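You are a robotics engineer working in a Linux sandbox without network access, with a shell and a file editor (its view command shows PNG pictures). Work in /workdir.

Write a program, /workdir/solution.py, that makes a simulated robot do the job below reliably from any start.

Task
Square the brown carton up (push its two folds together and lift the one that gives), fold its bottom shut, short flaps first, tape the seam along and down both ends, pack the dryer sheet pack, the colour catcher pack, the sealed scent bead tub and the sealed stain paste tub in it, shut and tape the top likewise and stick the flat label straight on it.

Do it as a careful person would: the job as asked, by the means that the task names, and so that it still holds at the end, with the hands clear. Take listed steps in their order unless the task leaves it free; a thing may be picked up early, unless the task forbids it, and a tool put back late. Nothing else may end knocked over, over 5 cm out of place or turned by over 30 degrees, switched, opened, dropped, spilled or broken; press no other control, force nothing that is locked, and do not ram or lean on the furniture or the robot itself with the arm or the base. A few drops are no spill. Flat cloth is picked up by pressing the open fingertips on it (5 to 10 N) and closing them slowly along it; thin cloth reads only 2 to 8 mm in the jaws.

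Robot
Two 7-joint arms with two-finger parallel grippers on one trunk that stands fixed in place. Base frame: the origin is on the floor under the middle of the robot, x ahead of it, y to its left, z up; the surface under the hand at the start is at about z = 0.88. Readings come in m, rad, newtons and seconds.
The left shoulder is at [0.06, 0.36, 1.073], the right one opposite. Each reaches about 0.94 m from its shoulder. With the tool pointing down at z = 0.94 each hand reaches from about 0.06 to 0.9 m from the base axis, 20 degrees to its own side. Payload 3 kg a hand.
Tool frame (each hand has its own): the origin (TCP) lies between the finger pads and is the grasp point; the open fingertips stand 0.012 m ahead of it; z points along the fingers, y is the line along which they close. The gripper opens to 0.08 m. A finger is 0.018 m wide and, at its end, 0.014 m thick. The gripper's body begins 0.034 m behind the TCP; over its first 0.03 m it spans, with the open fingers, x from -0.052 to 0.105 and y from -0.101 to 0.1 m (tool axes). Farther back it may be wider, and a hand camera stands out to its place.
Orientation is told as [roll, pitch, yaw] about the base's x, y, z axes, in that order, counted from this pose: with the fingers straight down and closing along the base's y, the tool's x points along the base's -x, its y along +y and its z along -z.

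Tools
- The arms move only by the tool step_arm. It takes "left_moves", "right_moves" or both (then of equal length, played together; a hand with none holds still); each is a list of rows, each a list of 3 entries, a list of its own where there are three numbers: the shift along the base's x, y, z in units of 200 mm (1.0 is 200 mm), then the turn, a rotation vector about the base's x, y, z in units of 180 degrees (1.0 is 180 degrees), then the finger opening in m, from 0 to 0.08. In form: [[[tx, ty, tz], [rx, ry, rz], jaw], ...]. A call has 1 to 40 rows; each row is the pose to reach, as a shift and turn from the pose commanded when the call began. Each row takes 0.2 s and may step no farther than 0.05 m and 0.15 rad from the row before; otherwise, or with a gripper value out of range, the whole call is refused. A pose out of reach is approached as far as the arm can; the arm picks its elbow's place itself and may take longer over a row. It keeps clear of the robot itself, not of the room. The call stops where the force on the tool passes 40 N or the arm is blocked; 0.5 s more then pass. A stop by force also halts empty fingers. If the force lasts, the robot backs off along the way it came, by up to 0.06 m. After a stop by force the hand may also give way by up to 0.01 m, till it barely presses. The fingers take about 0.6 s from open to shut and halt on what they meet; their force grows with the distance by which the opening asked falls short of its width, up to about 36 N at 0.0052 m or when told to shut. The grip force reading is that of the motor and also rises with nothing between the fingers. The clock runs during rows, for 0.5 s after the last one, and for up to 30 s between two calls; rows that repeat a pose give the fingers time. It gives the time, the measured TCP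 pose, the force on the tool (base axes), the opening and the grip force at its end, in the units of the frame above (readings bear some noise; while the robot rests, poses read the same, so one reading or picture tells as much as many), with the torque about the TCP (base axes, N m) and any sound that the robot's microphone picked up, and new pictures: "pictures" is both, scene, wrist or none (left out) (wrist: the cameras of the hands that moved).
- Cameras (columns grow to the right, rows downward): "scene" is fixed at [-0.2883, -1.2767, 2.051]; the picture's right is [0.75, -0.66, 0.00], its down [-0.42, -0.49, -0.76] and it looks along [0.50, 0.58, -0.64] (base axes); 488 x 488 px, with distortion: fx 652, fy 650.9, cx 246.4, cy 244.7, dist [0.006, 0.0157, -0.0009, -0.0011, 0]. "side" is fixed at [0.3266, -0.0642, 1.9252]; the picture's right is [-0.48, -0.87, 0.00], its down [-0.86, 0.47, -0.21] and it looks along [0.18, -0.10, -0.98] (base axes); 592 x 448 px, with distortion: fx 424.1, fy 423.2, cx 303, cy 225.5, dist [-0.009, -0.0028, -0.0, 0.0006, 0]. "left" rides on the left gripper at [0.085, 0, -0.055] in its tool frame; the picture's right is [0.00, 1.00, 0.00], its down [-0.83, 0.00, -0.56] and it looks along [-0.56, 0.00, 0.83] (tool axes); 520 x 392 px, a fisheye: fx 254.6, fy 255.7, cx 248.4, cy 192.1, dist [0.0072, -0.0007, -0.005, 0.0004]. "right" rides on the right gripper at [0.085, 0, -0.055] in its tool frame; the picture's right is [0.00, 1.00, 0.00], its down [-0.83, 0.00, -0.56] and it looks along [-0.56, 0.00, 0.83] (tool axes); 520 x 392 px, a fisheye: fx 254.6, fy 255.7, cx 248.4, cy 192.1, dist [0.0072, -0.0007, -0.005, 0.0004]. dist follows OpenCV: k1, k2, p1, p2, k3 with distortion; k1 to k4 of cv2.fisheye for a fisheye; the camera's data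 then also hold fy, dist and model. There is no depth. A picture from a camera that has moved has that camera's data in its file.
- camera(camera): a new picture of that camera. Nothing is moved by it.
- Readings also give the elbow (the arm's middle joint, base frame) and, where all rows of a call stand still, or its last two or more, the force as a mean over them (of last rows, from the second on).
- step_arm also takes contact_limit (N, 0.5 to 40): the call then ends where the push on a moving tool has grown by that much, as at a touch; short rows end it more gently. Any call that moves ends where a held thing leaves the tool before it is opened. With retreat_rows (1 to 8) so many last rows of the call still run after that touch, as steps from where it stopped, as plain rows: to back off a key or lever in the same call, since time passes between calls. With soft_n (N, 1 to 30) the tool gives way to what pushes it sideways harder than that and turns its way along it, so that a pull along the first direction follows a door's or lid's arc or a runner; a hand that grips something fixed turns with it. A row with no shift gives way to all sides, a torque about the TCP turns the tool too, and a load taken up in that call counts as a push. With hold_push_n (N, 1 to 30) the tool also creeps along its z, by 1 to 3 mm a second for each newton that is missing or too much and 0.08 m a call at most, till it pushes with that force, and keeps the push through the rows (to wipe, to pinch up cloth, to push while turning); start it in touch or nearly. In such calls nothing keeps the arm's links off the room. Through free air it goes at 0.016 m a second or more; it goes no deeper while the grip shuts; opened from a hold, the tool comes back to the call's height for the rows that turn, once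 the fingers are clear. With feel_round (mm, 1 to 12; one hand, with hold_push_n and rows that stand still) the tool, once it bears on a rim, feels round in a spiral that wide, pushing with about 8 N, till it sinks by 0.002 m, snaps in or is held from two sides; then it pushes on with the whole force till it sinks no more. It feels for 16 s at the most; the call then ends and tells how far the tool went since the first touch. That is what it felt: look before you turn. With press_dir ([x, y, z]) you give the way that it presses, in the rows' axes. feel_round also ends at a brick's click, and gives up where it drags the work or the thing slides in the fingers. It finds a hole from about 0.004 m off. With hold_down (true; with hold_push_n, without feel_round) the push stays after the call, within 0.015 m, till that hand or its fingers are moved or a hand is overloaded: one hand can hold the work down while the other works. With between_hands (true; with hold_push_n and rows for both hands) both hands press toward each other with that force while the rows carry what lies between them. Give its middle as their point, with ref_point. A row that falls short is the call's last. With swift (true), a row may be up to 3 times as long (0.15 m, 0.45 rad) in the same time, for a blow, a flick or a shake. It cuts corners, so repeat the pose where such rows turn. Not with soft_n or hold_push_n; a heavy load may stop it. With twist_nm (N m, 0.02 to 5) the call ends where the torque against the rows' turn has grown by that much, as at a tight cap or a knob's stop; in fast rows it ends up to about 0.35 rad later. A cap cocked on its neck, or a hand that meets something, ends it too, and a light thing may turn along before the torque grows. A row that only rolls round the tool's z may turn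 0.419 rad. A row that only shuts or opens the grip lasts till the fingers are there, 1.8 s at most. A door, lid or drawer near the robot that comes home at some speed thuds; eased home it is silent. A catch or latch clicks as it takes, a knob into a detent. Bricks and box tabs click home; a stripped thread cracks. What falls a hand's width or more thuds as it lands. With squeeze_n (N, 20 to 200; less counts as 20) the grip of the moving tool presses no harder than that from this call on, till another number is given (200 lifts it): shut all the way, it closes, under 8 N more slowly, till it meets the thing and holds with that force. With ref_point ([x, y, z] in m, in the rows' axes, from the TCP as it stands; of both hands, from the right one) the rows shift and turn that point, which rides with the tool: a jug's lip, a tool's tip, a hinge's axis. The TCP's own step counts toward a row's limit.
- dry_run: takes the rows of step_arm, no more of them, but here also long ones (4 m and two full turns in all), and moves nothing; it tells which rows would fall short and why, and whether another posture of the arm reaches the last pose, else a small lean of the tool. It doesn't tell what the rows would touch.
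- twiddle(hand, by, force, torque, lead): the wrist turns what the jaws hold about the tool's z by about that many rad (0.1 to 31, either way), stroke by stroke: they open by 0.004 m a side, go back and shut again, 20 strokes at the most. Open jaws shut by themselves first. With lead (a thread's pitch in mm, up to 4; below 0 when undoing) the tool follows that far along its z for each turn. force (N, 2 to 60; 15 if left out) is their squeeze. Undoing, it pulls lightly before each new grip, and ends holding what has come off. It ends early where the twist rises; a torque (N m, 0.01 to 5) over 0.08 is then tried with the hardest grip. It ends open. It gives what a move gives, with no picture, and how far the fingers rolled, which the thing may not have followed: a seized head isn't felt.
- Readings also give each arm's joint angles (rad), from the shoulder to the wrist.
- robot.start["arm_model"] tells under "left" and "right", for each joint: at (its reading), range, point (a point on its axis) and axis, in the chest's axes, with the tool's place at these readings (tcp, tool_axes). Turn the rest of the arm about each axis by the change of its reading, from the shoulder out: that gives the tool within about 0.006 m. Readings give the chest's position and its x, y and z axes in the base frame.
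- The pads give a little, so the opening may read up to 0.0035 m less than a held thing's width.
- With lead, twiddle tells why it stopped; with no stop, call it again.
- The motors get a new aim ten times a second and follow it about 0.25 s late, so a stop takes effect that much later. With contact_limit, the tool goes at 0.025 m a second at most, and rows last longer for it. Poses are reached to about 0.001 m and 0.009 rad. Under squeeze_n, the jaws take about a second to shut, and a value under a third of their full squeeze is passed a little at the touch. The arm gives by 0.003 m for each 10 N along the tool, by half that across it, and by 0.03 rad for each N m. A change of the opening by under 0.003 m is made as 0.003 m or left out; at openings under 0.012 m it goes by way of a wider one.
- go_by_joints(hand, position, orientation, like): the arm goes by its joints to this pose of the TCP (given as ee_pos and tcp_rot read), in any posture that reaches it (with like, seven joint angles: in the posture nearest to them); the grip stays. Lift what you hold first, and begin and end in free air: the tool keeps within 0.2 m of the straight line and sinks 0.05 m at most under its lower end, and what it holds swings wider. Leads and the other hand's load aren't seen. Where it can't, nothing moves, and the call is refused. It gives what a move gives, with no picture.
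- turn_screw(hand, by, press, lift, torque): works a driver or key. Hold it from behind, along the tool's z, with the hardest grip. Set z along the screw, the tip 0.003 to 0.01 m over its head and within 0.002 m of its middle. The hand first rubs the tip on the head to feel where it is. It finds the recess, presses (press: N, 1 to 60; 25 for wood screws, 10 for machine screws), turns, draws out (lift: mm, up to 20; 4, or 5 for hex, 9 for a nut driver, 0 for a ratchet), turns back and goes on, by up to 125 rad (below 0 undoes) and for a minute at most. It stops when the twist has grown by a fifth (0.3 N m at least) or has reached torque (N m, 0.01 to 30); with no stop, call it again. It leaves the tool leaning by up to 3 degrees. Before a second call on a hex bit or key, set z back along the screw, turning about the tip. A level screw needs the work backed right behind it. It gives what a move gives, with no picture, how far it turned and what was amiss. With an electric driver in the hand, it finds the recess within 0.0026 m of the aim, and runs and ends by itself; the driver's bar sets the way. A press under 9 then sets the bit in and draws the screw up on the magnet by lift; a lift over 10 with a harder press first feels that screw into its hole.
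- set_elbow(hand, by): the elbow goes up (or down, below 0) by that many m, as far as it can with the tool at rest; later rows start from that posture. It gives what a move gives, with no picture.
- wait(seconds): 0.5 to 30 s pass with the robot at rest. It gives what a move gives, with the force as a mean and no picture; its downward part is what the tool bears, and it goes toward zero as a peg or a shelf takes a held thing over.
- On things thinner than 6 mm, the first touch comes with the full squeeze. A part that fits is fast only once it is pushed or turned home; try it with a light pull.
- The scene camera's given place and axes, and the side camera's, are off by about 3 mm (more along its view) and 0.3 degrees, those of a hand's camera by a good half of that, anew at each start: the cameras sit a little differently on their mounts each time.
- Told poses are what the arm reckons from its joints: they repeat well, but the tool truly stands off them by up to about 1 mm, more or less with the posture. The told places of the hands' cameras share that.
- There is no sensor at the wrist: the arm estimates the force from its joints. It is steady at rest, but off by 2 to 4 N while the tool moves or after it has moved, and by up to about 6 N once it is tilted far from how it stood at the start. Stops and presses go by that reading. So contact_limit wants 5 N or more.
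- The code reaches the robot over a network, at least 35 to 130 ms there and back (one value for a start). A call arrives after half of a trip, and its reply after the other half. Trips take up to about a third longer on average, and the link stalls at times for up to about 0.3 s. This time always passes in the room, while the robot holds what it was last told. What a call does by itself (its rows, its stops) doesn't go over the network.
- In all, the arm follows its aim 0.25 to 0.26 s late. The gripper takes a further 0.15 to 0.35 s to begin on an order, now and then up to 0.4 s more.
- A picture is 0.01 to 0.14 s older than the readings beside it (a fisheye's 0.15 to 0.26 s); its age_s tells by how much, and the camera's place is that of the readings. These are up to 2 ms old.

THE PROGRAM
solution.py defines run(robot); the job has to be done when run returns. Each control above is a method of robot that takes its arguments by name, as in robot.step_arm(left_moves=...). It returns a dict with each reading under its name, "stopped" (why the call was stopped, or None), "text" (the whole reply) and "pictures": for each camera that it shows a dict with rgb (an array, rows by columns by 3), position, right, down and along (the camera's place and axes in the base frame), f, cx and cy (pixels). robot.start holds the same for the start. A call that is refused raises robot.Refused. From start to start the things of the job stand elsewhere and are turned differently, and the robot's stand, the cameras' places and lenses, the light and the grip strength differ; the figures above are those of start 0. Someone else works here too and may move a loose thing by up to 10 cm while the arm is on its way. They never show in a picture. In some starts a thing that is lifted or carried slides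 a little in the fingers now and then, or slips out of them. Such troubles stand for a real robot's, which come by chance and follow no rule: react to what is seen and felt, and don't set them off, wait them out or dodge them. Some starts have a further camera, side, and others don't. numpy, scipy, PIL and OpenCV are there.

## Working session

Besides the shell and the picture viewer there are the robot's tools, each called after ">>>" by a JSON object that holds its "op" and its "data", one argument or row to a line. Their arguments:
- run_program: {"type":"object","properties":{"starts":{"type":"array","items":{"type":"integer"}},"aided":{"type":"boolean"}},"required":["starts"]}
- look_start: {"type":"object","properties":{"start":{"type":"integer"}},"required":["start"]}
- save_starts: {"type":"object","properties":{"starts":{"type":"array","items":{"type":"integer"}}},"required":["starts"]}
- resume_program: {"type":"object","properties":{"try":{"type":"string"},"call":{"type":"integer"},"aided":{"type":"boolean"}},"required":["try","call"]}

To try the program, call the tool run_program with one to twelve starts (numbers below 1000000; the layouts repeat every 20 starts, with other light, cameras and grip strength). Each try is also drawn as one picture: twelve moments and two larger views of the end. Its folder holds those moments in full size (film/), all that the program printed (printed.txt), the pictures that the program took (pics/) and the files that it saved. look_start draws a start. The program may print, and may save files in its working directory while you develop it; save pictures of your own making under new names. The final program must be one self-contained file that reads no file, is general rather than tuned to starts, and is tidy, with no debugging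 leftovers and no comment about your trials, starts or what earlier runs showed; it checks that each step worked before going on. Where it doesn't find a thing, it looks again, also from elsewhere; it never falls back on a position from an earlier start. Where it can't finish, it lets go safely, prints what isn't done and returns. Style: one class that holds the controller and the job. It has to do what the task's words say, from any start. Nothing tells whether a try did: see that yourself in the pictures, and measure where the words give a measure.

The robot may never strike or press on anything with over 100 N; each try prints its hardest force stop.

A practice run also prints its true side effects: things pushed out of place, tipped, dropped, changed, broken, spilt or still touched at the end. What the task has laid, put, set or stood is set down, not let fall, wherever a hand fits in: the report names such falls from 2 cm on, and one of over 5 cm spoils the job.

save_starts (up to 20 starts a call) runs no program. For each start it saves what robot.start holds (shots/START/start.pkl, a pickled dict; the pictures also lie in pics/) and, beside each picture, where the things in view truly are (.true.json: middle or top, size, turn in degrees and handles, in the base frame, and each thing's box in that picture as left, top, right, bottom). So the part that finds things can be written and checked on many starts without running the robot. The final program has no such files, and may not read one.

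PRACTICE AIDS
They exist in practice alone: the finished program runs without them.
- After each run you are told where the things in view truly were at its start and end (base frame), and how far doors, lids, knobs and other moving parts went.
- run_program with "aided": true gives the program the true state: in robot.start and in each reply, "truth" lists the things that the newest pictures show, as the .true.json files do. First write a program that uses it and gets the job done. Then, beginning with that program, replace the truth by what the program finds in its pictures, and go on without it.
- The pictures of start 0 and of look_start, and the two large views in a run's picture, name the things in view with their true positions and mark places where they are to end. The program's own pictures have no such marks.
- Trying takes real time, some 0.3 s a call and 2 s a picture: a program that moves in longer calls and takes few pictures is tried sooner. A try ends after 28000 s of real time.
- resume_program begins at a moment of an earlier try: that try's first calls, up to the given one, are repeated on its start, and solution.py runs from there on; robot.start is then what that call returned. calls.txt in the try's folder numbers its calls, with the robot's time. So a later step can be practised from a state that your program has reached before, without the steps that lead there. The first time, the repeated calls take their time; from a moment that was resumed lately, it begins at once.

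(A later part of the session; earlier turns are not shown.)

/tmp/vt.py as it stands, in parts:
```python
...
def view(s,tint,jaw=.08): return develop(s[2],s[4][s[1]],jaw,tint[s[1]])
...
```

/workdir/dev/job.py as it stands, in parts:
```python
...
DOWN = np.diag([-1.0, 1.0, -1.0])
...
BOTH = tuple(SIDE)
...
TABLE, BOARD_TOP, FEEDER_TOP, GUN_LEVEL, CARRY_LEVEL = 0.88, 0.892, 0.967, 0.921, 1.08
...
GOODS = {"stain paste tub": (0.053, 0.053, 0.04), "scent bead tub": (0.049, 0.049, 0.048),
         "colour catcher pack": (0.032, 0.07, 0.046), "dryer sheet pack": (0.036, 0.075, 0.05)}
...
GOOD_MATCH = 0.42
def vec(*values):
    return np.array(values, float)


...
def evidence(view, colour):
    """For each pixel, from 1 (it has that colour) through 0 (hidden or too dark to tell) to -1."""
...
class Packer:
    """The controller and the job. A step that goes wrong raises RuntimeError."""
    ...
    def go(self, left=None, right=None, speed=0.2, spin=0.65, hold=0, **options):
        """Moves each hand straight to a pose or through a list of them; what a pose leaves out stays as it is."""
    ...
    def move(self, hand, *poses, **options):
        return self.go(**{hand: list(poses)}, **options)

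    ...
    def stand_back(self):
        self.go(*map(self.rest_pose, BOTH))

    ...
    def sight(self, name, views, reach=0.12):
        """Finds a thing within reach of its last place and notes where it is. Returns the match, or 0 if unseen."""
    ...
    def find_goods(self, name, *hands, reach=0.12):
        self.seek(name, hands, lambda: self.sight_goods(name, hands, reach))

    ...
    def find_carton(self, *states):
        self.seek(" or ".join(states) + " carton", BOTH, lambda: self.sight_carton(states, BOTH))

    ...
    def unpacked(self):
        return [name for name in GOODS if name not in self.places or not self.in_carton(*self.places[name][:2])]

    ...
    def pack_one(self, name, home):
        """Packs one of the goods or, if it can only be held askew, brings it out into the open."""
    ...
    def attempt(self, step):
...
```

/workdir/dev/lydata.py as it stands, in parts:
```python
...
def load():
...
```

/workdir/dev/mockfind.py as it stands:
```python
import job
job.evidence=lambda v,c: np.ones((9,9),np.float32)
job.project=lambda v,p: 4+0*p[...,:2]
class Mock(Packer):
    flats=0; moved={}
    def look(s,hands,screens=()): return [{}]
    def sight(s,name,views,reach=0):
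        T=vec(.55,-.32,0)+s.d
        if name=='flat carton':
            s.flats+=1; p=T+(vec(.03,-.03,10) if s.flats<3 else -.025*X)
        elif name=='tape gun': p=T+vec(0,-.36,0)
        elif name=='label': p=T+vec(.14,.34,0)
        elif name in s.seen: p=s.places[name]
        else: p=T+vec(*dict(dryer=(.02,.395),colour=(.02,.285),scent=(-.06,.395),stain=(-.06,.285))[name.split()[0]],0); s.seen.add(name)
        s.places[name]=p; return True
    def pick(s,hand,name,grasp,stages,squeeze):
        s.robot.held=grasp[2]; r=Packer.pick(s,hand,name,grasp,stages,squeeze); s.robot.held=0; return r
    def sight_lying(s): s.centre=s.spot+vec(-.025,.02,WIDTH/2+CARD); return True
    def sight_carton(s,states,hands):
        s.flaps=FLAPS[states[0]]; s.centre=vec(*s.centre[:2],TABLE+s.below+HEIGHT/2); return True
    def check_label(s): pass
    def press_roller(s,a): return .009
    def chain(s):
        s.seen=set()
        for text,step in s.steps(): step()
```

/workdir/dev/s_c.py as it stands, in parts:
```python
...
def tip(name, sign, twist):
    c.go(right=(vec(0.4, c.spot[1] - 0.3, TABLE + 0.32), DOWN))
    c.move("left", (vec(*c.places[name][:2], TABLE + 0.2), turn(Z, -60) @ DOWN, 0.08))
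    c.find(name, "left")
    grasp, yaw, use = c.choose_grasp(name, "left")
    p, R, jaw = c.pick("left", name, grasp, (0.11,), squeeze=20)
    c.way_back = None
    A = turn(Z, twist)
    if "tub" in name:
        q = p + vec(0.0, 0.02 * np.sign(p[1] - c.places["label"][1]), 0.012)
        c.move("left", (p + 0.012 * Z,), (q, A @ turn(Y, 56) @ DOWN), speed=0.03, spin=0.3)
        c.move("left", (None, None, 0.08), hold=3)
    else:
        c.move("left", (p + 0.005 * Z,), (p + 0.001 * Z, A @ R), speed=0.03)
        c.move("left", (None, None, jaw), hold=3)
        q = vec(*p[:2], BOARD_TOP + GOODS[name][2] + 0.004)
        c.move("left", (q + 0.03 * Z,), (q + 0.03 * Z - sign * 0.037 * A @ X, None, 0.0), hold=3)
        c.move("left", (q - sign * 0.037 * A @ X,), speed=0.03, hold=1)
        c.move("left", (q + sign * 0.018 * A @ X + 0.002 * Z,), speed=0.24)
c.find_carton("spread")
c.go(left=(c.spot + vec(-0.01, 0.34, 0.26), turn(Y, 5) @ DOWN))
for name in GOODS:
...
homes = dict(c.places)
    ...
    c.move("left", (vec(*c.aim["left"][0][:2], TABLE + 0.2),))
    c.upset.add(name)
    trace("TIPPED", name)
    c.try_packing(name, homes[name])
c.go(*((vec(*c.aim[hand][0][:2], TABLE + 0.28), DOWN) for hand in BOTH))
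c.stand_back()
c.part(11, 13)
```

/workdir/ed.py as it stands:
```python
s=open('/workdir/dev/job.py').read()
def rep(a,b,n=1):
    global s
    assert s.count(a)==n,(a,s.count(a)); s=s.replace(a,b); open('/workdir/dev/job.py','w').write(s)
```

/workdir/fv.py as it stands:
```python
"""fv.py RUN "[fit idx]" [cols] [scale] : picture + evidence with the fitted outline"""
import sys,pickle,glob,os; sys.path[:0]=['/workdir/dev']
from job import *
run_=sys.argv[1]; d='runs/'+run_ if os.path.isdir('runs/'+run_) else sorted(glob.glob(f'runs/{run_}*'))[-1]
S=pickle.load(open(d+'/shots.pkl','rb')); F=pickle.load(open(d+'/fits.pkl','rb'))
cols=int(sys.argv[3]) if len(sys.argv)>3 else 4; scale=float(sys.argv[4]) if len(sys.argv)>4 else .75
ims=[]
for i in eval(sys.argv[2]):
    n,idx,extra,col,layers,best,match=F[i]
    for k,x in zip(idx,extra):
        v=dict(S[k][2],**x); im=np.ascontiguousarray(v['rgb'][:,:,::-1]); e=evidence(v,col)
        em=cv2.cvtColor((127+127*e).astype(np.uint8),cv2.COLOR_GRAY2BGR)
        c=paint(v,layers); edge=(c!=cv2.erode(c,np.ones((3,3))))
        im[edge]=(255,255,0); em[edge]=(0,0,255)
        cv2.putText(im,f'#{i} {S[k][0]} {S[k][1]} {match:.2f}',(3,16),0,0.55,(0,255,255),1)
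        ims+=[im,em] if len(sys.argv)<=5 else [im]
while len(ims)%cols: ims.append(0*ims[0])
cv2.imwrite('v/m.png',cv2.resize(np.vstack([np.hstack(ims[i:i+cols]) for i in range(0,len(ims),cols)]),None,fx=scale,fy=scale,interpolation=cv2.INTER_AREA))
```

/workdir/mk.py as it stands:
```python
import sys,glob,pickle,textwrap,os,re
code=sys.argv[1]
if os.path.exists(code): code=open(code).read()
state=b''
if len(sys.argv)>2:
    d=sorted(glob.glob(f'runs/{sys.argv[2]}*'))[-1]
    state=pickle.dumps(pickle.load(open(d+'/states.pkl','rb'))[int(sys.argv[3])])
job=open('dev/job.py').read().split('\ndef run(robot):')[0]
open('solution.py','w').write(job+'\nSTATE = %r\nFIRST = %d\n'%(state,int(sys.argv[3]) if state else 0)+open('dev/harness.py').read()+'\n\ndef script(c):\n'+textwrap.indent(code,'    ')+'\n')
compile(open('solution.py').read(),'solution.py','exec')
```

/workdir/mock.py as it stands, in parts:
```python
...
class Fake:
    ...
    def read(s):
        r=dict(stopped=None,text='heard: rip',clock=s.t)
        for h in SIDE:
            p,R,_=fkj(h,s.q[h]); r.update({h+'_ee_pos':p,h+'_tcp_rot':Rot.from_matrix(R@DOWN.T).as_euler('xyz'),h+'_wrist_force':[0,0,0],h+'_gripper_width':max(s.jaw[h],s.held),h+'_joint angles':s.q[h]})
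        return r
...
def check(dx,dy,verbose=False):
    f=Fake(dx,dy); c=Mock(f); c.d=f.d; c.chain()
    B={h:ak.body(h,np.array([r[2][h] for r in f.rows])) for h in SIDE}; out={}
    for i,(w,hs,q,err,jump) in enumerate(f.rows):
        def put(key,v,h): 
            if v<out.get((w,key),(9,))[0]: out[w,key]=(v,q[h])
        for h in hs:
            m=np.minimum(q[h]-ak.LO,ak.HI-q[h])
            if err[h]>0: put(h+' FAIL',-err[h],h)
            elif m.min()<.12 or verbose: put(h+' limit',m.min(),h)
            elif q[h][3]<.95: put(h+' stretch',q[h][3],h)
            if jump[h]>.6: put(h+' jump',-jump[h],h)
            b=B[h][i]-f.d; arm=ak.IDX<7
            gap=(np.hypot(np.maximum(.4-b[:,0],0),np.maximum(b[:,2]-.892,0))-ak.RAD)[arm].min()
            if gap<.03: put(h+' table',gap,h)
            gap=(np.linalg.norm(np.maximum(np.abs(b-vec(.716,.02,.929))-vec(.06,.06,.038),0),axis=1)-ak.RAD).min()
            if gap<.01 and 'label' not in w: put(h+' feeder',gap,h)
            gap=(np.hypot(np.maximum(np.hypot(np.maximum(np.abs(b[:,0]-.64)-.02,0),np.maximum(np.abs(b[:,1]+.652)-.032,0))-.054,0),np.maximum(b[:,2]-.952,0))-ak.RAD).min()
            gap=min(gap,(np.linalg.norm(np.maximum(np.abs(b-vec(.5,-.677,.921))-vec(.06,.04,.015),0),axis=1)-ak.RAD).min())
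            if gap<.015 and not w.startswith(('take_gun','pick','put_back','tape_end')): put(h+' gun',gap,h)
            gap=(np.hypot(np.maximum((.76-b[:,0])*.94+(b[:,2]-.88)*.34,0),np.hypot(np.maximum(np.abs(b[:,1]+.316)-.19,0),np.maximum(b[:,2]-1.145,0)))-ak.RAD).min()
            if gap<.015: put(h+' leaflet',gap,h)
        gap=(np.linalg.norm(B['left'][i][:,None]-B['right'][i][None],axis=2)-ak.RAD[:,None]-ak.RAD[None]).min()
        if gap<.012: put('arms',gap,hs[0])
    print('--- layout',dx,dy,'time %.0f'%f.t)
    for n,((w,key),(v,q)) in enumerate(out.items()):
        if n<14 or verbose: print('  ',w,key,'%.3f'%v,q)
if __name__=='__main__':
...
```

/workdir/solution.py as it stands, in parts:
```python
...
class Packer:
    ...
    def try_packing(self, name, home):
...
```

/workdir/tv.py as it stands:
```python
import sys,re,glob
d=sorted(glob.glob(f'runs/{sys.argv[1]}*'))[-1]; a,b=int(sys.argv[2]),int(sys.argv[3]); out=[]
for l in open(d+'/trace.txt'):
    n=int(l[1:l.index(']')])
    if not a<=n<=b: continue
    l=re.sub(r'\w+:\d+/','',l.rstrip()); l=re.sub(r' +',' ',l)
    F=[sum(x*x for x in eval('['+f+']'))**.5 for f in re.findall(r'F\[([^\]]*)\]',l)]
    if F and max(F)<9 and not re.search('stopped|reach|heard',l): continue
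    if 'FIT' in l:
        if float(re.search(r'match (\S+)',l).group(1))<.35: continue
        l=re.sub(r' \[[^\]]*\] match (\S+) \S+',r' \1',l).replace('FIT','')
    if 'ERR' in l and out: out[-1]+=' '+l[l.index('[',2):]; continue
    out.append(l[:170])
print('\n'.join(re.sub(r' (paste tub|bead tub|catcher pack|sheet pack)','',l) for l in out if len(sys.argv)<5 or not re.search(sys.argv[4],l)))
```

```bash
cd /workdir; sed -i "s/    def sight(s,name,views,reach=0):/    def sight(s,name,views,reach=1):\n        if reach==0: return False/" dev/mockfind.py; time python3 mock.py; grep -h "take_label" runs/073_start2[4679]/trace.txt runs/071*/trace.txt | grep -E ":9(0|1)[0-9] " | cut -c1-110 | tail -12
```

```text
--- layout 0 0 time 943
   square_up:552 right gun 0.006 [-0.3   0.14 -0.06  2.42 -0.05  0.57  1.26]
   square_up:553 right gun 0.014 [-0.32  0.02 -0.09  2.34 -0.04  0.77  1.19]
   square_up:554 right gun 0.012 [-0.29  0.11 -0.06  2.42 -0.05  0.61  1.26]
   square_up:556 right gun 0.012 [-0.25  0.13 -0.11  2.36  0.39  0.8  -0.65]
   square_up:567 right gun 0.013 [-0.46  0.37 -0.2   2.    0.86  1.69  0.57]
   fold_flaps:693 arms 0.011 [-1.27 -0.97  1.65  1.8   2.16  1.35  1.45]
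   release:465 right gun -0.018 [-0.23  0.26 -0.35  2.23  0.55  0.47 -1.03]
   roll_over:601 right gun 0.007 [ 0.06  0.59 -0.71  1.96  1.35  2.18 -1.03]
   roll_over:602 right gun 0.009 [ 0.19  0.61 -0.86  2.03  1.21  2.02  0.41]
   raise_flaps:725 right gun 0.008 [-0.15  0.28 -0.49  2.02  0.65  1.39  0.63]
   raise_flaps:726 right gun 0.010 [-0.14  0.27 -0.49  2.03  0.65  1.38  0.63]
   fold_flaps:688 right gun 0.012 [-0.2   0.4  -0.49  1.98  0.83  2.    1.06]
--- layout -0.1 0.05 time 941
   square_up:552 right gun 0.005 [-0.47 -0.14  0.16  2.78 -0.02  0.49  1.28]
   square_up:553 right gun 0.014 [-0.49 -0.3   0.1   2.7  -0.    0.73  1.18]
   square_up:554 right gun 0.012 [-0.46 -0.18  0.15  2.77 -0.01  0.53  1.27]
   square_up:556 right gun 0.011 [-0.02 -0.17 -0.31  2.73  0.33  0.7  -0.59]
   square_up:567 right gun 0.013 [-0.33  0.1  -0.34  2.39  0.81  1.6   0.48]
   fold_flaps:693 arms 0.011 [-0.94 -1.02  1.43  2.15  2.19  1.44  1.42]
   release:465 right gun -0.018 [ 0.12 -0.03 -0.72  2.61  0.44  0.34 -1.  ]
   roll_over:601 right gun 0.006 [ 1.35 -0.67 -1.87  2.4   0.76  1.4  -0.79]
   roll_over:602 right gun -0.004 [ 1.48 -0.43 -2.04  2.42  0.73  1.38  0.65]
   spread_flaps:713 right gun 0.007 [-0.21 -0.05 -0.27  2.49  0.63  1.13  0.69]
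   spread_flaps:715 right gun 0.013 [-0.22 -0.07 -0.28  2.48  0.61  1.16  0.71]
   raise_flaps:725 right gun 0.007 [-0.21 -0.01 -0.4   2.36  0.56  1.26  0.66]
   raise_flaps:726 right gun 0.007 [-0.21 -0.02 -0.39  2.38  0.56  1.25  0.67]
   fold_flaps:688 right gun 0.002 [-0.21  0.14 -0.45  2.33  0.74  1.86  1.05]
--- layout -0.1 0.15 time 938
   square_up:552 right gun 0.005 [-0.36 -0.2   0.33  2.83  0.06  0.5   1.48]
   square_up:553 right gun 0.014 [-0.36 -0.4   0.24  2.77  0.08  0.75  1.37]
   square_up:554 right gun 0.012 [-0.35 -0.24  0.32  2.83  0.08  0.54  1.47]
   square_up:556 right gun 0.011 [ 0.18 -0.23 -0.23  2.81  0.4   0.61 -0.39]
   square_up:567 right gun 0.013 [-0.15 -0.05 -0.31  2.58  0.95  1.44  0.55]
   fold_flaps:693 arms 0.011 [-0.97 -0.92  1.53  2.37  2.2   1.47  1.15]
   tape_end:800 right limit 0.086 [ 0.2  -0.7   0.13  2.37  1.23  0.49  1.99]
   release:465 right gun -0.018 [ 0.18 -0.19 -0.64  2.8   0.06  0.23 -0.52]
   roll_over:601 right gun 0.006 [ 1.39 -0.76 -1.71  2.55  0.87  1.12 -0.81]
   roll_over:602 right gun -0.004 [ 1.49 -0.39 -1.82  2.57  0.94  1.22  0.61]
   spread_flaps:713 right gun 0.007 [-0.16 -0.16 -0.08  2.62  0.77  1.01  0.8 ]
   spread_flaps:715 right gun 0.013 [-0.17 -0.18 -0.09  2.62  0.74  1.04  0.82]
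   raise_flaps:725 right gun 0.007 [-0.17 -0.15 -0.23  2.54  0.64  1.12  0.78]
   raise_flaps:726 right gun 0.007 [-0.16 -0.16 -0.22  2.55  0.65  1.12  0.79]
--- layout 0.067 0.154 time 940
   square_up:552 right gun 0.005 [ 0.15  0.23 -0.18  2.29  0.01  0.63  1.54]
   square_up:553 right gun 0.014 [ 0.13  0.09 -0.22  2.24 -0.02  0.8   1.5 ]
   square_up:554 right gun 0.012 [ 0.16  0.2  -0.18  2.28  0.    0.66  1.54]
   square_up:556 right gun 0.012 [ 0.08  0.21 -0.11  2.26  0.46  0.74 -0.38]
   square_up:567 right gun 0.013 [-0.12  0.33 -0.21  2.07  1.1   1.5   0.68]
   fold_flaps:693 arms 0.011 [-1.39 -0.73  1.63  1.98  1.92  1.48  1.23]
   release:465 right gun -0.018 [-0.04  0.24 -0.24  2.29  0.37  0.37 -0.59]
   roll_over:601 right gun 0.009 [ 0.16  0.49 -0.46  2.02  1.53  1.87 -0.92]
   pack_one:911 right stretch 0.909 [ 0.56  0.74  0.24  0.91 -0.16  1.5  -0.29]
   pick:454 left feeder 0.010 [-1.93 -0.57  2.07  2.01  0.63  0.94 -1.76]
   pick:457 left feeder 0.010 [-1.93 -0.57  2.07  2.01  0.63  0.94 -1.76]
   set_in:888 left stretch 0.877 [-1.89 -1.01  2.01  0.88  0.87  1.63  0.48]
   set_in:890 left stretch 0.790 [-1.94 -1.17  2.04  0.79  0.84  1.62  0.51]
   set_in:891 left stretch 0.855 [-1.91 -1.19  2.04  0.86  0.85  1.56  0.5 ]
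--- layout 0 0.2 time 940
   square_up:552 right gun 0.005 [-0.05  0.07  0.11  2.51 -0.08  0.57  1.7 ]
   square_up:553 right gun 0.014 [-0.07 -0.09  0.07  2.47 -0.04  0.76  1.6 ]
   square_up:554 right gun 0.012 [-0.05  0.04  0.11  2.51 -0.07  0.6   1.69]
   square_up:556 right gun 0.011 [ 0.13  0.04 -0.06  2.49  0.48  0.64 -0.32]
   square_up:567 right gun 0.013 [-0.09  0.14 -0.17  2.34  1.12  1.39  0.64]
   fold_flaps:693 arms 0.011 [-1.16 -0.76  1.39  2.22  1.91  1.58  1.18]
   tape_end:800 right limit 0.120 [ 0.29 -0.42  0.13  2.16  1.25  0.37  1.96]
   release:465 right gun -0.018 [ 0.13  0.05 -0.35  2.56  0.3   0.27 -0.49]
   roll_over:601 right gun 0.007 [ 0.63  0.43 -0.86  2.25  1.63  1.92 -0.99]
   roll_over:602 right gun 0.009 [ 0.7   0.4  -0.92  2.33  1.46  1.72  0.51]
   pick:454 left feeder 0.010 [-0.97  0.25  1.14  2.31 -0.33  0.75 -1.17]
   pick:457 left feeder 0.010 [-0.97  0.25  1.14  2.31 -0.33  0.75 -1.17]
   raise_flaps:725 right gun 0.008 [-0.03  0.02 -0.2   2.36  0.75  1.08  0.87]
   raise_flaps:726 right gun 0.010 [-0.03  0.01 -0.19  2.36  0.76  1.08  0.88]
real	0m18.769s
user	0m18.807s
sys	0m0.148s
```

```bash
cd /workdir; sed -i "s/        if n<14 or verbose: print/        if not key.endswith('gun') or verbose: print/" mock.py
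python3 - <<'EOF'
s=open('dev/s_c.py').read()
a=s.index('        c.move("left", (None, None, jaw), hold=3)'); b=s.index('c.find_carton("spread")')
s=s[:a]+'''        c.move("left", (None, None, 0.08), hold=3)
        q = vec(*p[:2], BOARD_TOP + GOODS[name][2] + 0.004)
        if sign < 0:
            c.move("left", (q,), (q - 0.02 * A @ X,), hold=1)
            c.move("left", (q - 0.075 * A @ X + 0.002 * Z,), speed=0.24)
        else:
            c.move("left", (q + 0.03 * Z,), (q + 0.03 * Z - 0.075 * A @ X, None, 0.0), hold=3)
            c.move("left", (q - 0.075 * A @ X,), speed=0.03, hold=1)
            c.move("left", (q + 0.02 * A @ X + 0.002 * Z,), speed=0.24)
'''+s[b:]
s=s.replace("c.way_back = None","c.held.clear()").replace("    c.upset.add(name)\n",'    c.go(*((vec(*c.aim[hand][0][:2], TABLE + 0.28), DOWN) for hand in BOTH))\n    c.stand_back()\n')
s=s.replace("    c.try_packing(name, homes[name])\nc.go(*((vec(*c.aim[hand][0][:2], TABLE + 0.28), DOWN) for hand in BOTH))\nc.stand_back()","    for _ in range(2):\n        c.attempt(lambda: c.pack_one(name, homes[name]))")
open('dev/s_c.py','w').write(s)
EOF
python3 mk.py dev/s_c.py 073_start30 204
```

```text
(no output)
```

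>>> {"op": "resume_program", "data": {
  "try": "079_start30",
  "call": 204,
  "aided": true
}}

```text
start 30: the program ran to its end; ended at 1088 s after 312 calls; force stops 1, the hardest at 45 N; side effects: none; picture: runs/083_start30/film.png
truly, at the start (base frame, m): brown carton middle [0.525, -0.226, 0.882], turned -97.0 degrees; dryer sheet pack middle [0.52, 0.125, 0.917], turned -90.0 degrees; brown carton inside top [0.486, -0.221, 0.976], turned -97.0 degrees; colour catcher pack middle [0.52, 0.015, 0.915], turned -90.0 degrees; sealed scent bead tub middle [0.44, 0.125, 0.916], turned -90.0 degrees; sealed stain paste tub middle [0.44, 0.015, 0.912], turned -90.0 degrees; flat label middle [0.64, 0.07, 0.967], turned -90.0 degrees; label feeder middle [0.666, 0.07, 0.929], turned -90.0 degrees; supplies work board middle [0.565, 0.07, 0.886], turned -90.0 degrees; brown carton back wall middle [0.503, -0.409, 0.892], turned to 178.0 degrees (shut 90.0, open 0.0); brown carton back top flap middle [0.595, -0.42, 0.892], turned to 0.0 degrees (shut 90.0, open 0.0); brown carton right wall middle [0.502, -0.422, 0.885], turned to 2.0 degrees (shut 90.0, open 0.0); brown carton right top flap middle [0.59, -0.433, 0.885], turned to -0.0 degrees (shut 90.0, open 0.0); brown carton left wall middle [0.527, -0.213, 0.889], turned to 2.0 degrees (shut 90.0, open 0.0); brown carton left top flap middle [0.615, -0.224, 0.889], turned to 0.0 degrees (shut 90.0, open 0.0); brown carton back bottom flap middle [0.411, -0.398, 0.892], turned to 0.0 degrees (shut 90.0, open 0.0)
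truly, at the end (base frame, m): brown carton middle [0.426, -0.33, 0.927], turned 86.0 degrees; dryer sheet pack middle [0.56, -0.298, 0.905], turned 176.0 degrees; brown carton inside top [0.52, -0.336, 0.888], turned 86.0 degrees; colour catcher pack middle [0.558, -0.374, 0.91], turned 176.0 degrees; sealed scent bead tub middle [0.48, -0.297, 0.912], turned 89.0 degrees; sealed stain paste tub middle [0.482, -0.368, 0.914], turned 2.0 degrees; flat label middle [0.64, 0.07, 0.967], turned -90.0 degrees; brown carton left top flap middle [0.516, -0.396, 0.971], turned to 87.3 degrees (shut 90.0, open 0.0); brown carton front top flap middle [0.459, -0.332, 1.006], turned to 45.2 degrees (shut 90.0, open 0.0); brown carton left wall middle [0.513, -0.443, 0.927], turned to 89.8 degrees (shut 90.0, open 0.0); brown carton back top flap middle [0.579, -0.34, 1.004], turned to 49.0 degrees (shut 90.0, open 0.0); red tape gun middle [0.533, -0.652, 0.921], turned 5.0 degrees; supplies work board middle [0.565, 0.07, 0.886], turned -90.0 degrees; tape gun work board middle [0.558, -0.626, 0.886], turned -90.0 degrees; label feeder middle [0.666, 0.07, 0.929], turned -90.0 degrees; brown carton left bottom flap middle [0.516, -0.396, 0.885], turned to 89.7 degrees (shut 90.0, open 0.0)
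truly, parts that move: brown carton back wall turns from 90 (shut) to 0 (open) degrees: 178 at the start, 90.2 to 178 on the way, 90.2 at the end; brown carton back top flap turns from 90 (shut) to 0 (open) degrees: 0 at the start, 0 to 90.2 on the way, 49 at the end; brown carton right wall turns from 90 (shut) to 0 (open) degrees: 2 at the start, 2 to 89.8 on the way, 89.8 at the end; brown carton right top flap turns from 90 (shut) to 0 (open) degrees: -0 at the start, -78.5 to 90 on the way, 87.5 at the end; brown carton left wall turns from 90 (shut) to 0 (open) degrees: 2 at the start, 2 to 89.8 on the way, 89.8 at the end; brown carton left top flap turns from 90 (shut) to 0 (open) degrees: 0 at the start, -73.6 to 90.4 on the way, 87.3 at the end; brown carton back bottom flap turns from 90 (shut) to 0 (open) degrees: 0 at the start, 0 to 90.1 on the way, 90 at the end; brown carton front top flap turns from 90 (shut) to 0 (open) degrees: -0.5 at the start, -0.5 to 90.2 on the way, 45.2 at the end
Trouble: the stain paste tub is not to be seen.
Trouble: the stain paste tub is not to be seen.
Trouble: the stain paste tub is not to be seen.
Trouble: the stain paste tub is not to be seen.
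Trouble: the stain paste tub is not to be seen.
Trouble: the stain paste tub is not to be seen.
Trouble: the scent bead tub is not to be seen.
tip: stopped in row 6 (left hand): the force on the tool passed its limit at 45 N (the readings are from after the stop); the commanded pose is now the measured one
Trouble: the stain paste tub is not to be seen.
Done.
```

```bash
cd /workdir; grep "FIT.*stain" runs/083_start30/trace.txt | sed 's/[a-z_]*:[0-9]*\///g' | cut -c1-110 | sed -n 4,12p; python3 tv.py 083 215 490 "pack_one:91[0-9]| card " | head -70
```

```text
[224] FIT#11 sight_goods:371 stain paste tub [ 0.319 -0.104  0.   ] match 0.00 0.2s
[224] FIT#12 sight_goods:371 stain paste tub [ 0.319 -0.104  0.   ] match 0.00 0.5s
[226] FIT#13 sight_goods:371 stain paste tub [0.534 0.146 0.   ] match 0.00 0.2s
[226] FIT#14 sight_goods:371 stain paste tub [  0.534   0.143 -33.75 ] match 0.00 0.5s
[228] FIT#15 sight_goods:371 stain paste tub [ 0.319 -0.104  0.   ] match 0.00 0.2s
[228] FIT#16 sight_goods:371 stain paste tub [ 0.319 -0.104  0.   ] match 0.00 0.6s
[230] FIT#17 sight_goods:371 stain paste tub [0.5307 0.1376 0.    ] match 0.00 0.2s
[230] FIT#18 sight_goods:371 stain paste tub [  0.5324   0.1493 -30.1562] match 0.00 0.5s
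[242] FIT#23 sight_goods:371 stain paste tub [ 0.319 -0.104  0.   ] match 0.00 0.2s
[219] TIPPED stain
[230] LET GO NoneType: None
[248] LET GO NoneType: None
[266] LET GO NoneType: None
[284] LET GO NoneType: None
[302] LET GO NoneType: None
[320] LET GO NoneType: None
[330] #79 scent 0.71 [-0.7 1.4] -90.0 tilt 0 z 0.916
[332] #80 pick:448 scent 0.65 [-0.7 1.4] -90.0 tilt 0 z 0.916
[335] t=717 l F[2, -11, 30] w47.9
[336] t=719 l F[4, -12, 30] w79.8
[339] TIPPED scent
[344] #85 sight_goods:371 scent 0.36
[344] #86 sight_goods:371 scent 0.65 [1.6 0.4] 84.4 tilt 89 z 0.916
[346] #91 sight_goods:371 scent 0.66 [ 0.7 -0. ] 85.8 tilt 89 z 0.916
[348] #92 pick:448 scent 0.66 [-0.9 -0.2] 85.8 tilt 89 z 0.916
[357] #94 sight_goods:371 scent 0.35
[359] #96 sight_goods:371 scent 0.37
[361] #98 sight_goods:371 scent 0.36
[363] #100 sight_goods:371 scent 0.40
[363] LET GO NoneType: None
[373] #101 colour 0.77 [-0.9 2. ] 1.2 tilt 0 z 0.915
[375] #102 pick:448 colour 0.74 [-0.5 2. ] -1.9 tilt 0 z 0.915
[381] t=814 l F[0, 0, -1] w3.4 stopped in row 6 (left hand): the force on the tool passed its limit at 45 N (the readings are from after the stop); the commanded pose is 
[384] TIPPED colour
[389] #106 sight_goods:371 colour 0.77 [ 2.2 -0.5] -0.5 tilt 0 z 0.915
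[391] #110 sight_goods:371 colour 0.78 [ 1. -0.7] -1.2 tilt 0 z 0.915
[393] #112 pick:448 colour 0.76 [ 0.7 -2.4] 0.3 tilt 0 z 0.915
[395] #113 pick:448 colour 0.68 [ 1. -1.2] 0.5 tilt 0 z 0.915
[397] #114 pick:448 colour 0.68 [ 1. -1.4] -0.8 tilt 0 z 0.915
[406] #115 sight_goods:371 colour 0.61 [0.8 0.2] -2.3 tilt 0 z 0.91
[406] #116 sight_goods:371 bright 0.36
[412] #117 dryer 0.79 [-0.7 1.4] 0.1 tilt 0 z 0.917
[414] #118 pick:448 dryer 0.74 [0.1 2. ] 0.2 tilt 0 z 0.917
[423] TIPPED dryer
[428] #122 sight_goods:371 bright 0.76 [ 0.5 -0.2] 0.7 tilt 90 z 0.91
[430] #125 sight_goods:371 bright 0.72 [ 0.5 -1. ] -0.2 tilt 90 z 0.91
[432] #126 pick:448 bright 0.66 [ 0.5 -0.2] 1.5 tilt 90 z 0.91
[441] #128 sight_goods:371 bright 0.69 [-1.9 -1.4] -0.3 tilt 90 z 0.905
[444] STEP 11 pack the goods
[448] #130 sight_goods:371 stain 0.59 [0.4 0.4] -61.0 tilt 89 z 0.918
[448] #131 sight_goods:371 stain 0.59 [ 3.3 -0.2] -4.0 tilt 89 z 0.918
[454] #134 sight_goods:371 stain 0.59 [-0.6 -0.2] -89.6 tilt 89 z 0.918
[456] #136 sight_goods:371 stain 0.60 [ 0.4 -0.2] 89.9 tilt 89 z 0.918
[458] #137 pick:448 stain 0.61 [-0.4 -1. ] 89.3 tilt 89 z 0.918
[473] LET GO NoneType: None
[485] #147 sight_goods:371 stain 0.39
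[485] #148 sight_goods:371 stain 0.47 [-3.7 14.7] 78.5 tilt 89 z 0.913
[485] #149 sight_goods:371 scent 0.36
[485] #150 sight_goods:371 scent 0.40
[488] #151 sight_goods:371 scent 0.38
[488] #152 sight_goods:371 scent 0.39
```

```bash
cd /workdir; cat > /tmp/q.py <<'EOF'
import sys,pickle,glob,copy; sys.path[:0]=['/workdir/dev']
import job
from job import *
from multiprocessing import Pool
plain=job.evidence
MODE=[0]
def ev(view,colour):
    if MODE[0]==1 and 'tub' in colour: return np.maximum(plain(view,colour),plain(view,'bright'))
    if MODE[0]==2 and 'tub' in colour: return np.maximum(plain(view,colour),plain(view,'bright')-0.8)*view['clear']
    if MODE[0]==3 and 'tub' in colour: return cv2.morphologyEx(plain(view,colour),cv2.MORPH_CLOSE,cv2.getStructuringElement(cv2.MORPH_ELLIPSE,(31,31)))*view['clear']
    return plain(view,colour)
job.evidence=ev
E=[]
for d,ids in (('083_start30',[12,14,16,86,91,92,94,96,100,131,134,137,139,141,148,150]),('082_start30',[13,18,122,129,132,137,164])):
    S=pickle.load(open(f'runs/{d}/shots.pkl','rb')); F=pickle.load(open(f'runs/{d}/fits.pkl','rb')); ST=pickle.load(open(f'runs/{d}/states.pkl','rb'))
    for i in ids:
        n,idx,extra,col,layers,best,match=F[i]
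        T={}
        for k in idx: T.update(S[k][3])
        t=[v for k,v in T.items() if k.endswith(col)]
        if t: E.append((i,col,[dict(S[k][2],**x) for k,x in zip(idx,extra)],ST[n-1],t[0]))
def case(e):
    i,name,views,st,t=e; out=[]
    for ly,mode in ((False,0),(True,0),(True,1),(True,2),(True,3)):
        c=Packer.__new__(Packer); c.__dict__.update(copy.deepcopy(st)); c.lying[name]=ly; MODE[0]=mode
        m=c.sight(name,views); er=c.places[name]-vec(*t['centre'][:2],t['yaw']+90)
        out.append('%-12s'%('%.2f/%.0f/%.0f'%(m,1000*np.hypot(*er[:2]),(er[2]+90)%180-90) if m else '-'))
    return '%3d %s '%(i,name[:5])+' '.join(out)
with Pool(2) as p: print('\n'.join(p.map(case,E)))
EOF
python3 /tmp/q.py
```

```text
 12 stain -            -            0.71/2/-1    0.66/2/-2    0.69/2/-2   
 14 stain -            -            0.68/3/-5    0.64/2/-6    0.66/3/-5   
 16 stain -            -            -            0.57/4/79    0.67/3/-3   
 86 scent -            0.65/2/-6    0.76/2/-6    0.71/2/-6    0.72/2/-6   
 91 scent -            0.66/1/-4    0.77/1/-4    0.71/1/-4    0.70/1/-5   
 92 scent -            0.66/1/-4    0.74/1/-3    0.71/1/-4    0.66/1/-4   
 94 scent -            -            0.46/9/89    0.44/9/87    -           
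 96 scent -            -            0.45/75/76   0.46/8/-1    0.47/8/-1   
100 scent -            -            -            0.48/6/-5    0.50/6/-5   
131 stain 0.59/1/29    0.59/3/86    0.61/1/0     0.63/2/86    0.67/2/86   
134 stain -            0.59/1/0     0.68/1/-1    0.63/1/0     0.67/1/0    
137 stain -            0.61/1/-1    0.68/1/-1    0.64/1/-1    0.66/1/-1   
139 stain -            -            -            -            -           
141 stain -            -            -            -            -           
148 stain -            0.47/15/-12  -            0.53/11/79   -           
150 scent -            -            -            -            0.46/7/-31  
 13 stain 0.53/3/25    0.63/2/-6    0.69/2/-6    0.66/2/-6    0.69/2/-6   
 18 stain -            0.64/1/-3    0.69/0/-4    0.67/0/-5    0.69/1/-3   
122 stain -            -            -            0.53/3/1     0.57/3/3    
129 stain -            0.52/2/89    0.67/2/-84   0.61/3/-89   0.68/2/89   
132 stain -            0.65/2/-2    0.68/2/-2    0.67/2/-2    0.68/1/-3   
137 stain -            -            -            -            -           
164 scent 0.51/5/-23   0.69/1/-1    0.76/1/2     0.73/1/2     0.73/1/2    
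```

```bash
cd /workdir; sed -e "s/m=c.sight(name,views)/job.GOOD_MATCH=0.01; m=c.sight(name,views,0.02)/" -e "s/\[12,14,16,86,91,92,94,96,100,131,134,137,139,141,148,150\]/[94,96,98,100,139,141,143,145,148,150,152]/; s/\[13,18,122,129,132,137,164\]/[137]/" /tmp/q.py > /tmp/q2.py; python3 /tmp/q2.py; python3 fv.py 083 "[139,148]" 6 0.5
```

```text
 94 scent 0.29/11/1    0.35/11/-82  0.46/9/89    0.44/9/87    0.42/10/-81 
 96 scent 0.31/15/1    0.37/7/85    0.51/8/-1    0.46/8/-1    0.47/8/-1   
 98 scent 0.34/18/1    0.36/23/-74  0.48/5/-0    0.44/5/-0    0.49/5/-0   
100 scent 0.33/13/1    0.40/7/-7    0.55/6/-0    0.48/6/-5    0.50/6/-5   
139 stain -            0.27/13/-14  0.38/9/-10   0.35/11/-12  0.32/6/-85  
141 stain -            -            0.41/4/13    0.36/9/-16   0.42/3/1    
143 stain -            -            0.38/4/-0    -            0.35/4/0    
145 stain -            0.31/11/-13  0.43/6/-5    0.43/7/-8    0.48/5/-2   
148 stain 0.39/11/88   0.47/15/-12  0.54/8/75    0.53/11/79   0.29/6/-26  
150 scent 0.36/17/0    0.40/11/-38  0.45/9/15    0.39/11/-39  0.46/7/-31  
152 scent 0.38/16/0    0.39/13/-52  0.45/8/16    0.40/11/-38  0.39/7/-38  
137 stain -            -            0.41/6/0     0.37/8/0     0.31/10/2   
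```

View /workdir/v/m.png

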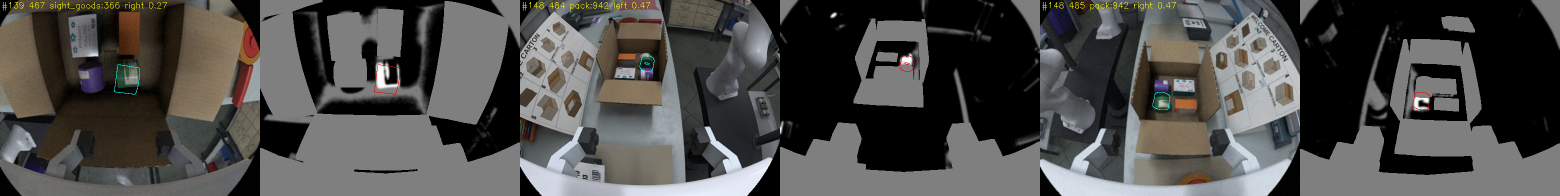

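```bash
cd /workdir; cat > /tmp/e.py <<'EOF'
from ed import rep
rep('''        return -evidence(view, colour[4:])
''','''        return -evidence(view, colour[4:])
    if colour.startswith("patchy "):
        patch = cv2.getStructuringElement(cv2.MORPH_ELLIPSE, (31, 31))
        return cv2.morphologyEx(evidence(view, colour[7:]), cv2.MORPH_CLOSE, patch) * view["clear"]
''')
rep('''        if name.endswith("pack") and self.lying[name]:
            colour = "bright"
''','''        if self.lying.get(name):
            colour = "bright" if name.endswith("pack") else "patchy " + name
''')
rep('''        if match < GOOD_MATCH:
            return 0.0
''','''        if match < (DIM_MATCH if name in GOODS and name not in self.unpacked() else GOOD_MATCH):
            return 0.0
''')
rep('''GOOD_MATCH = 0.42
''','''GOOD_MATCH, DIM_MATCH = 0.42, 0.25      # in the open, and inside the carton
''')
rep('''        self.find_goods(name, hand)
        self.move(hand, (between[0]''','''        self.find_goods(name, hand, reach=0.04)
        self.move(hand, (between[0]''')
EOF
PYTHONPATH=. python3 /tmp/e.py; cp dev/job.py dev/job_083.py; python3 mk.py "c.part(0)"
```

```text
(no output)
```

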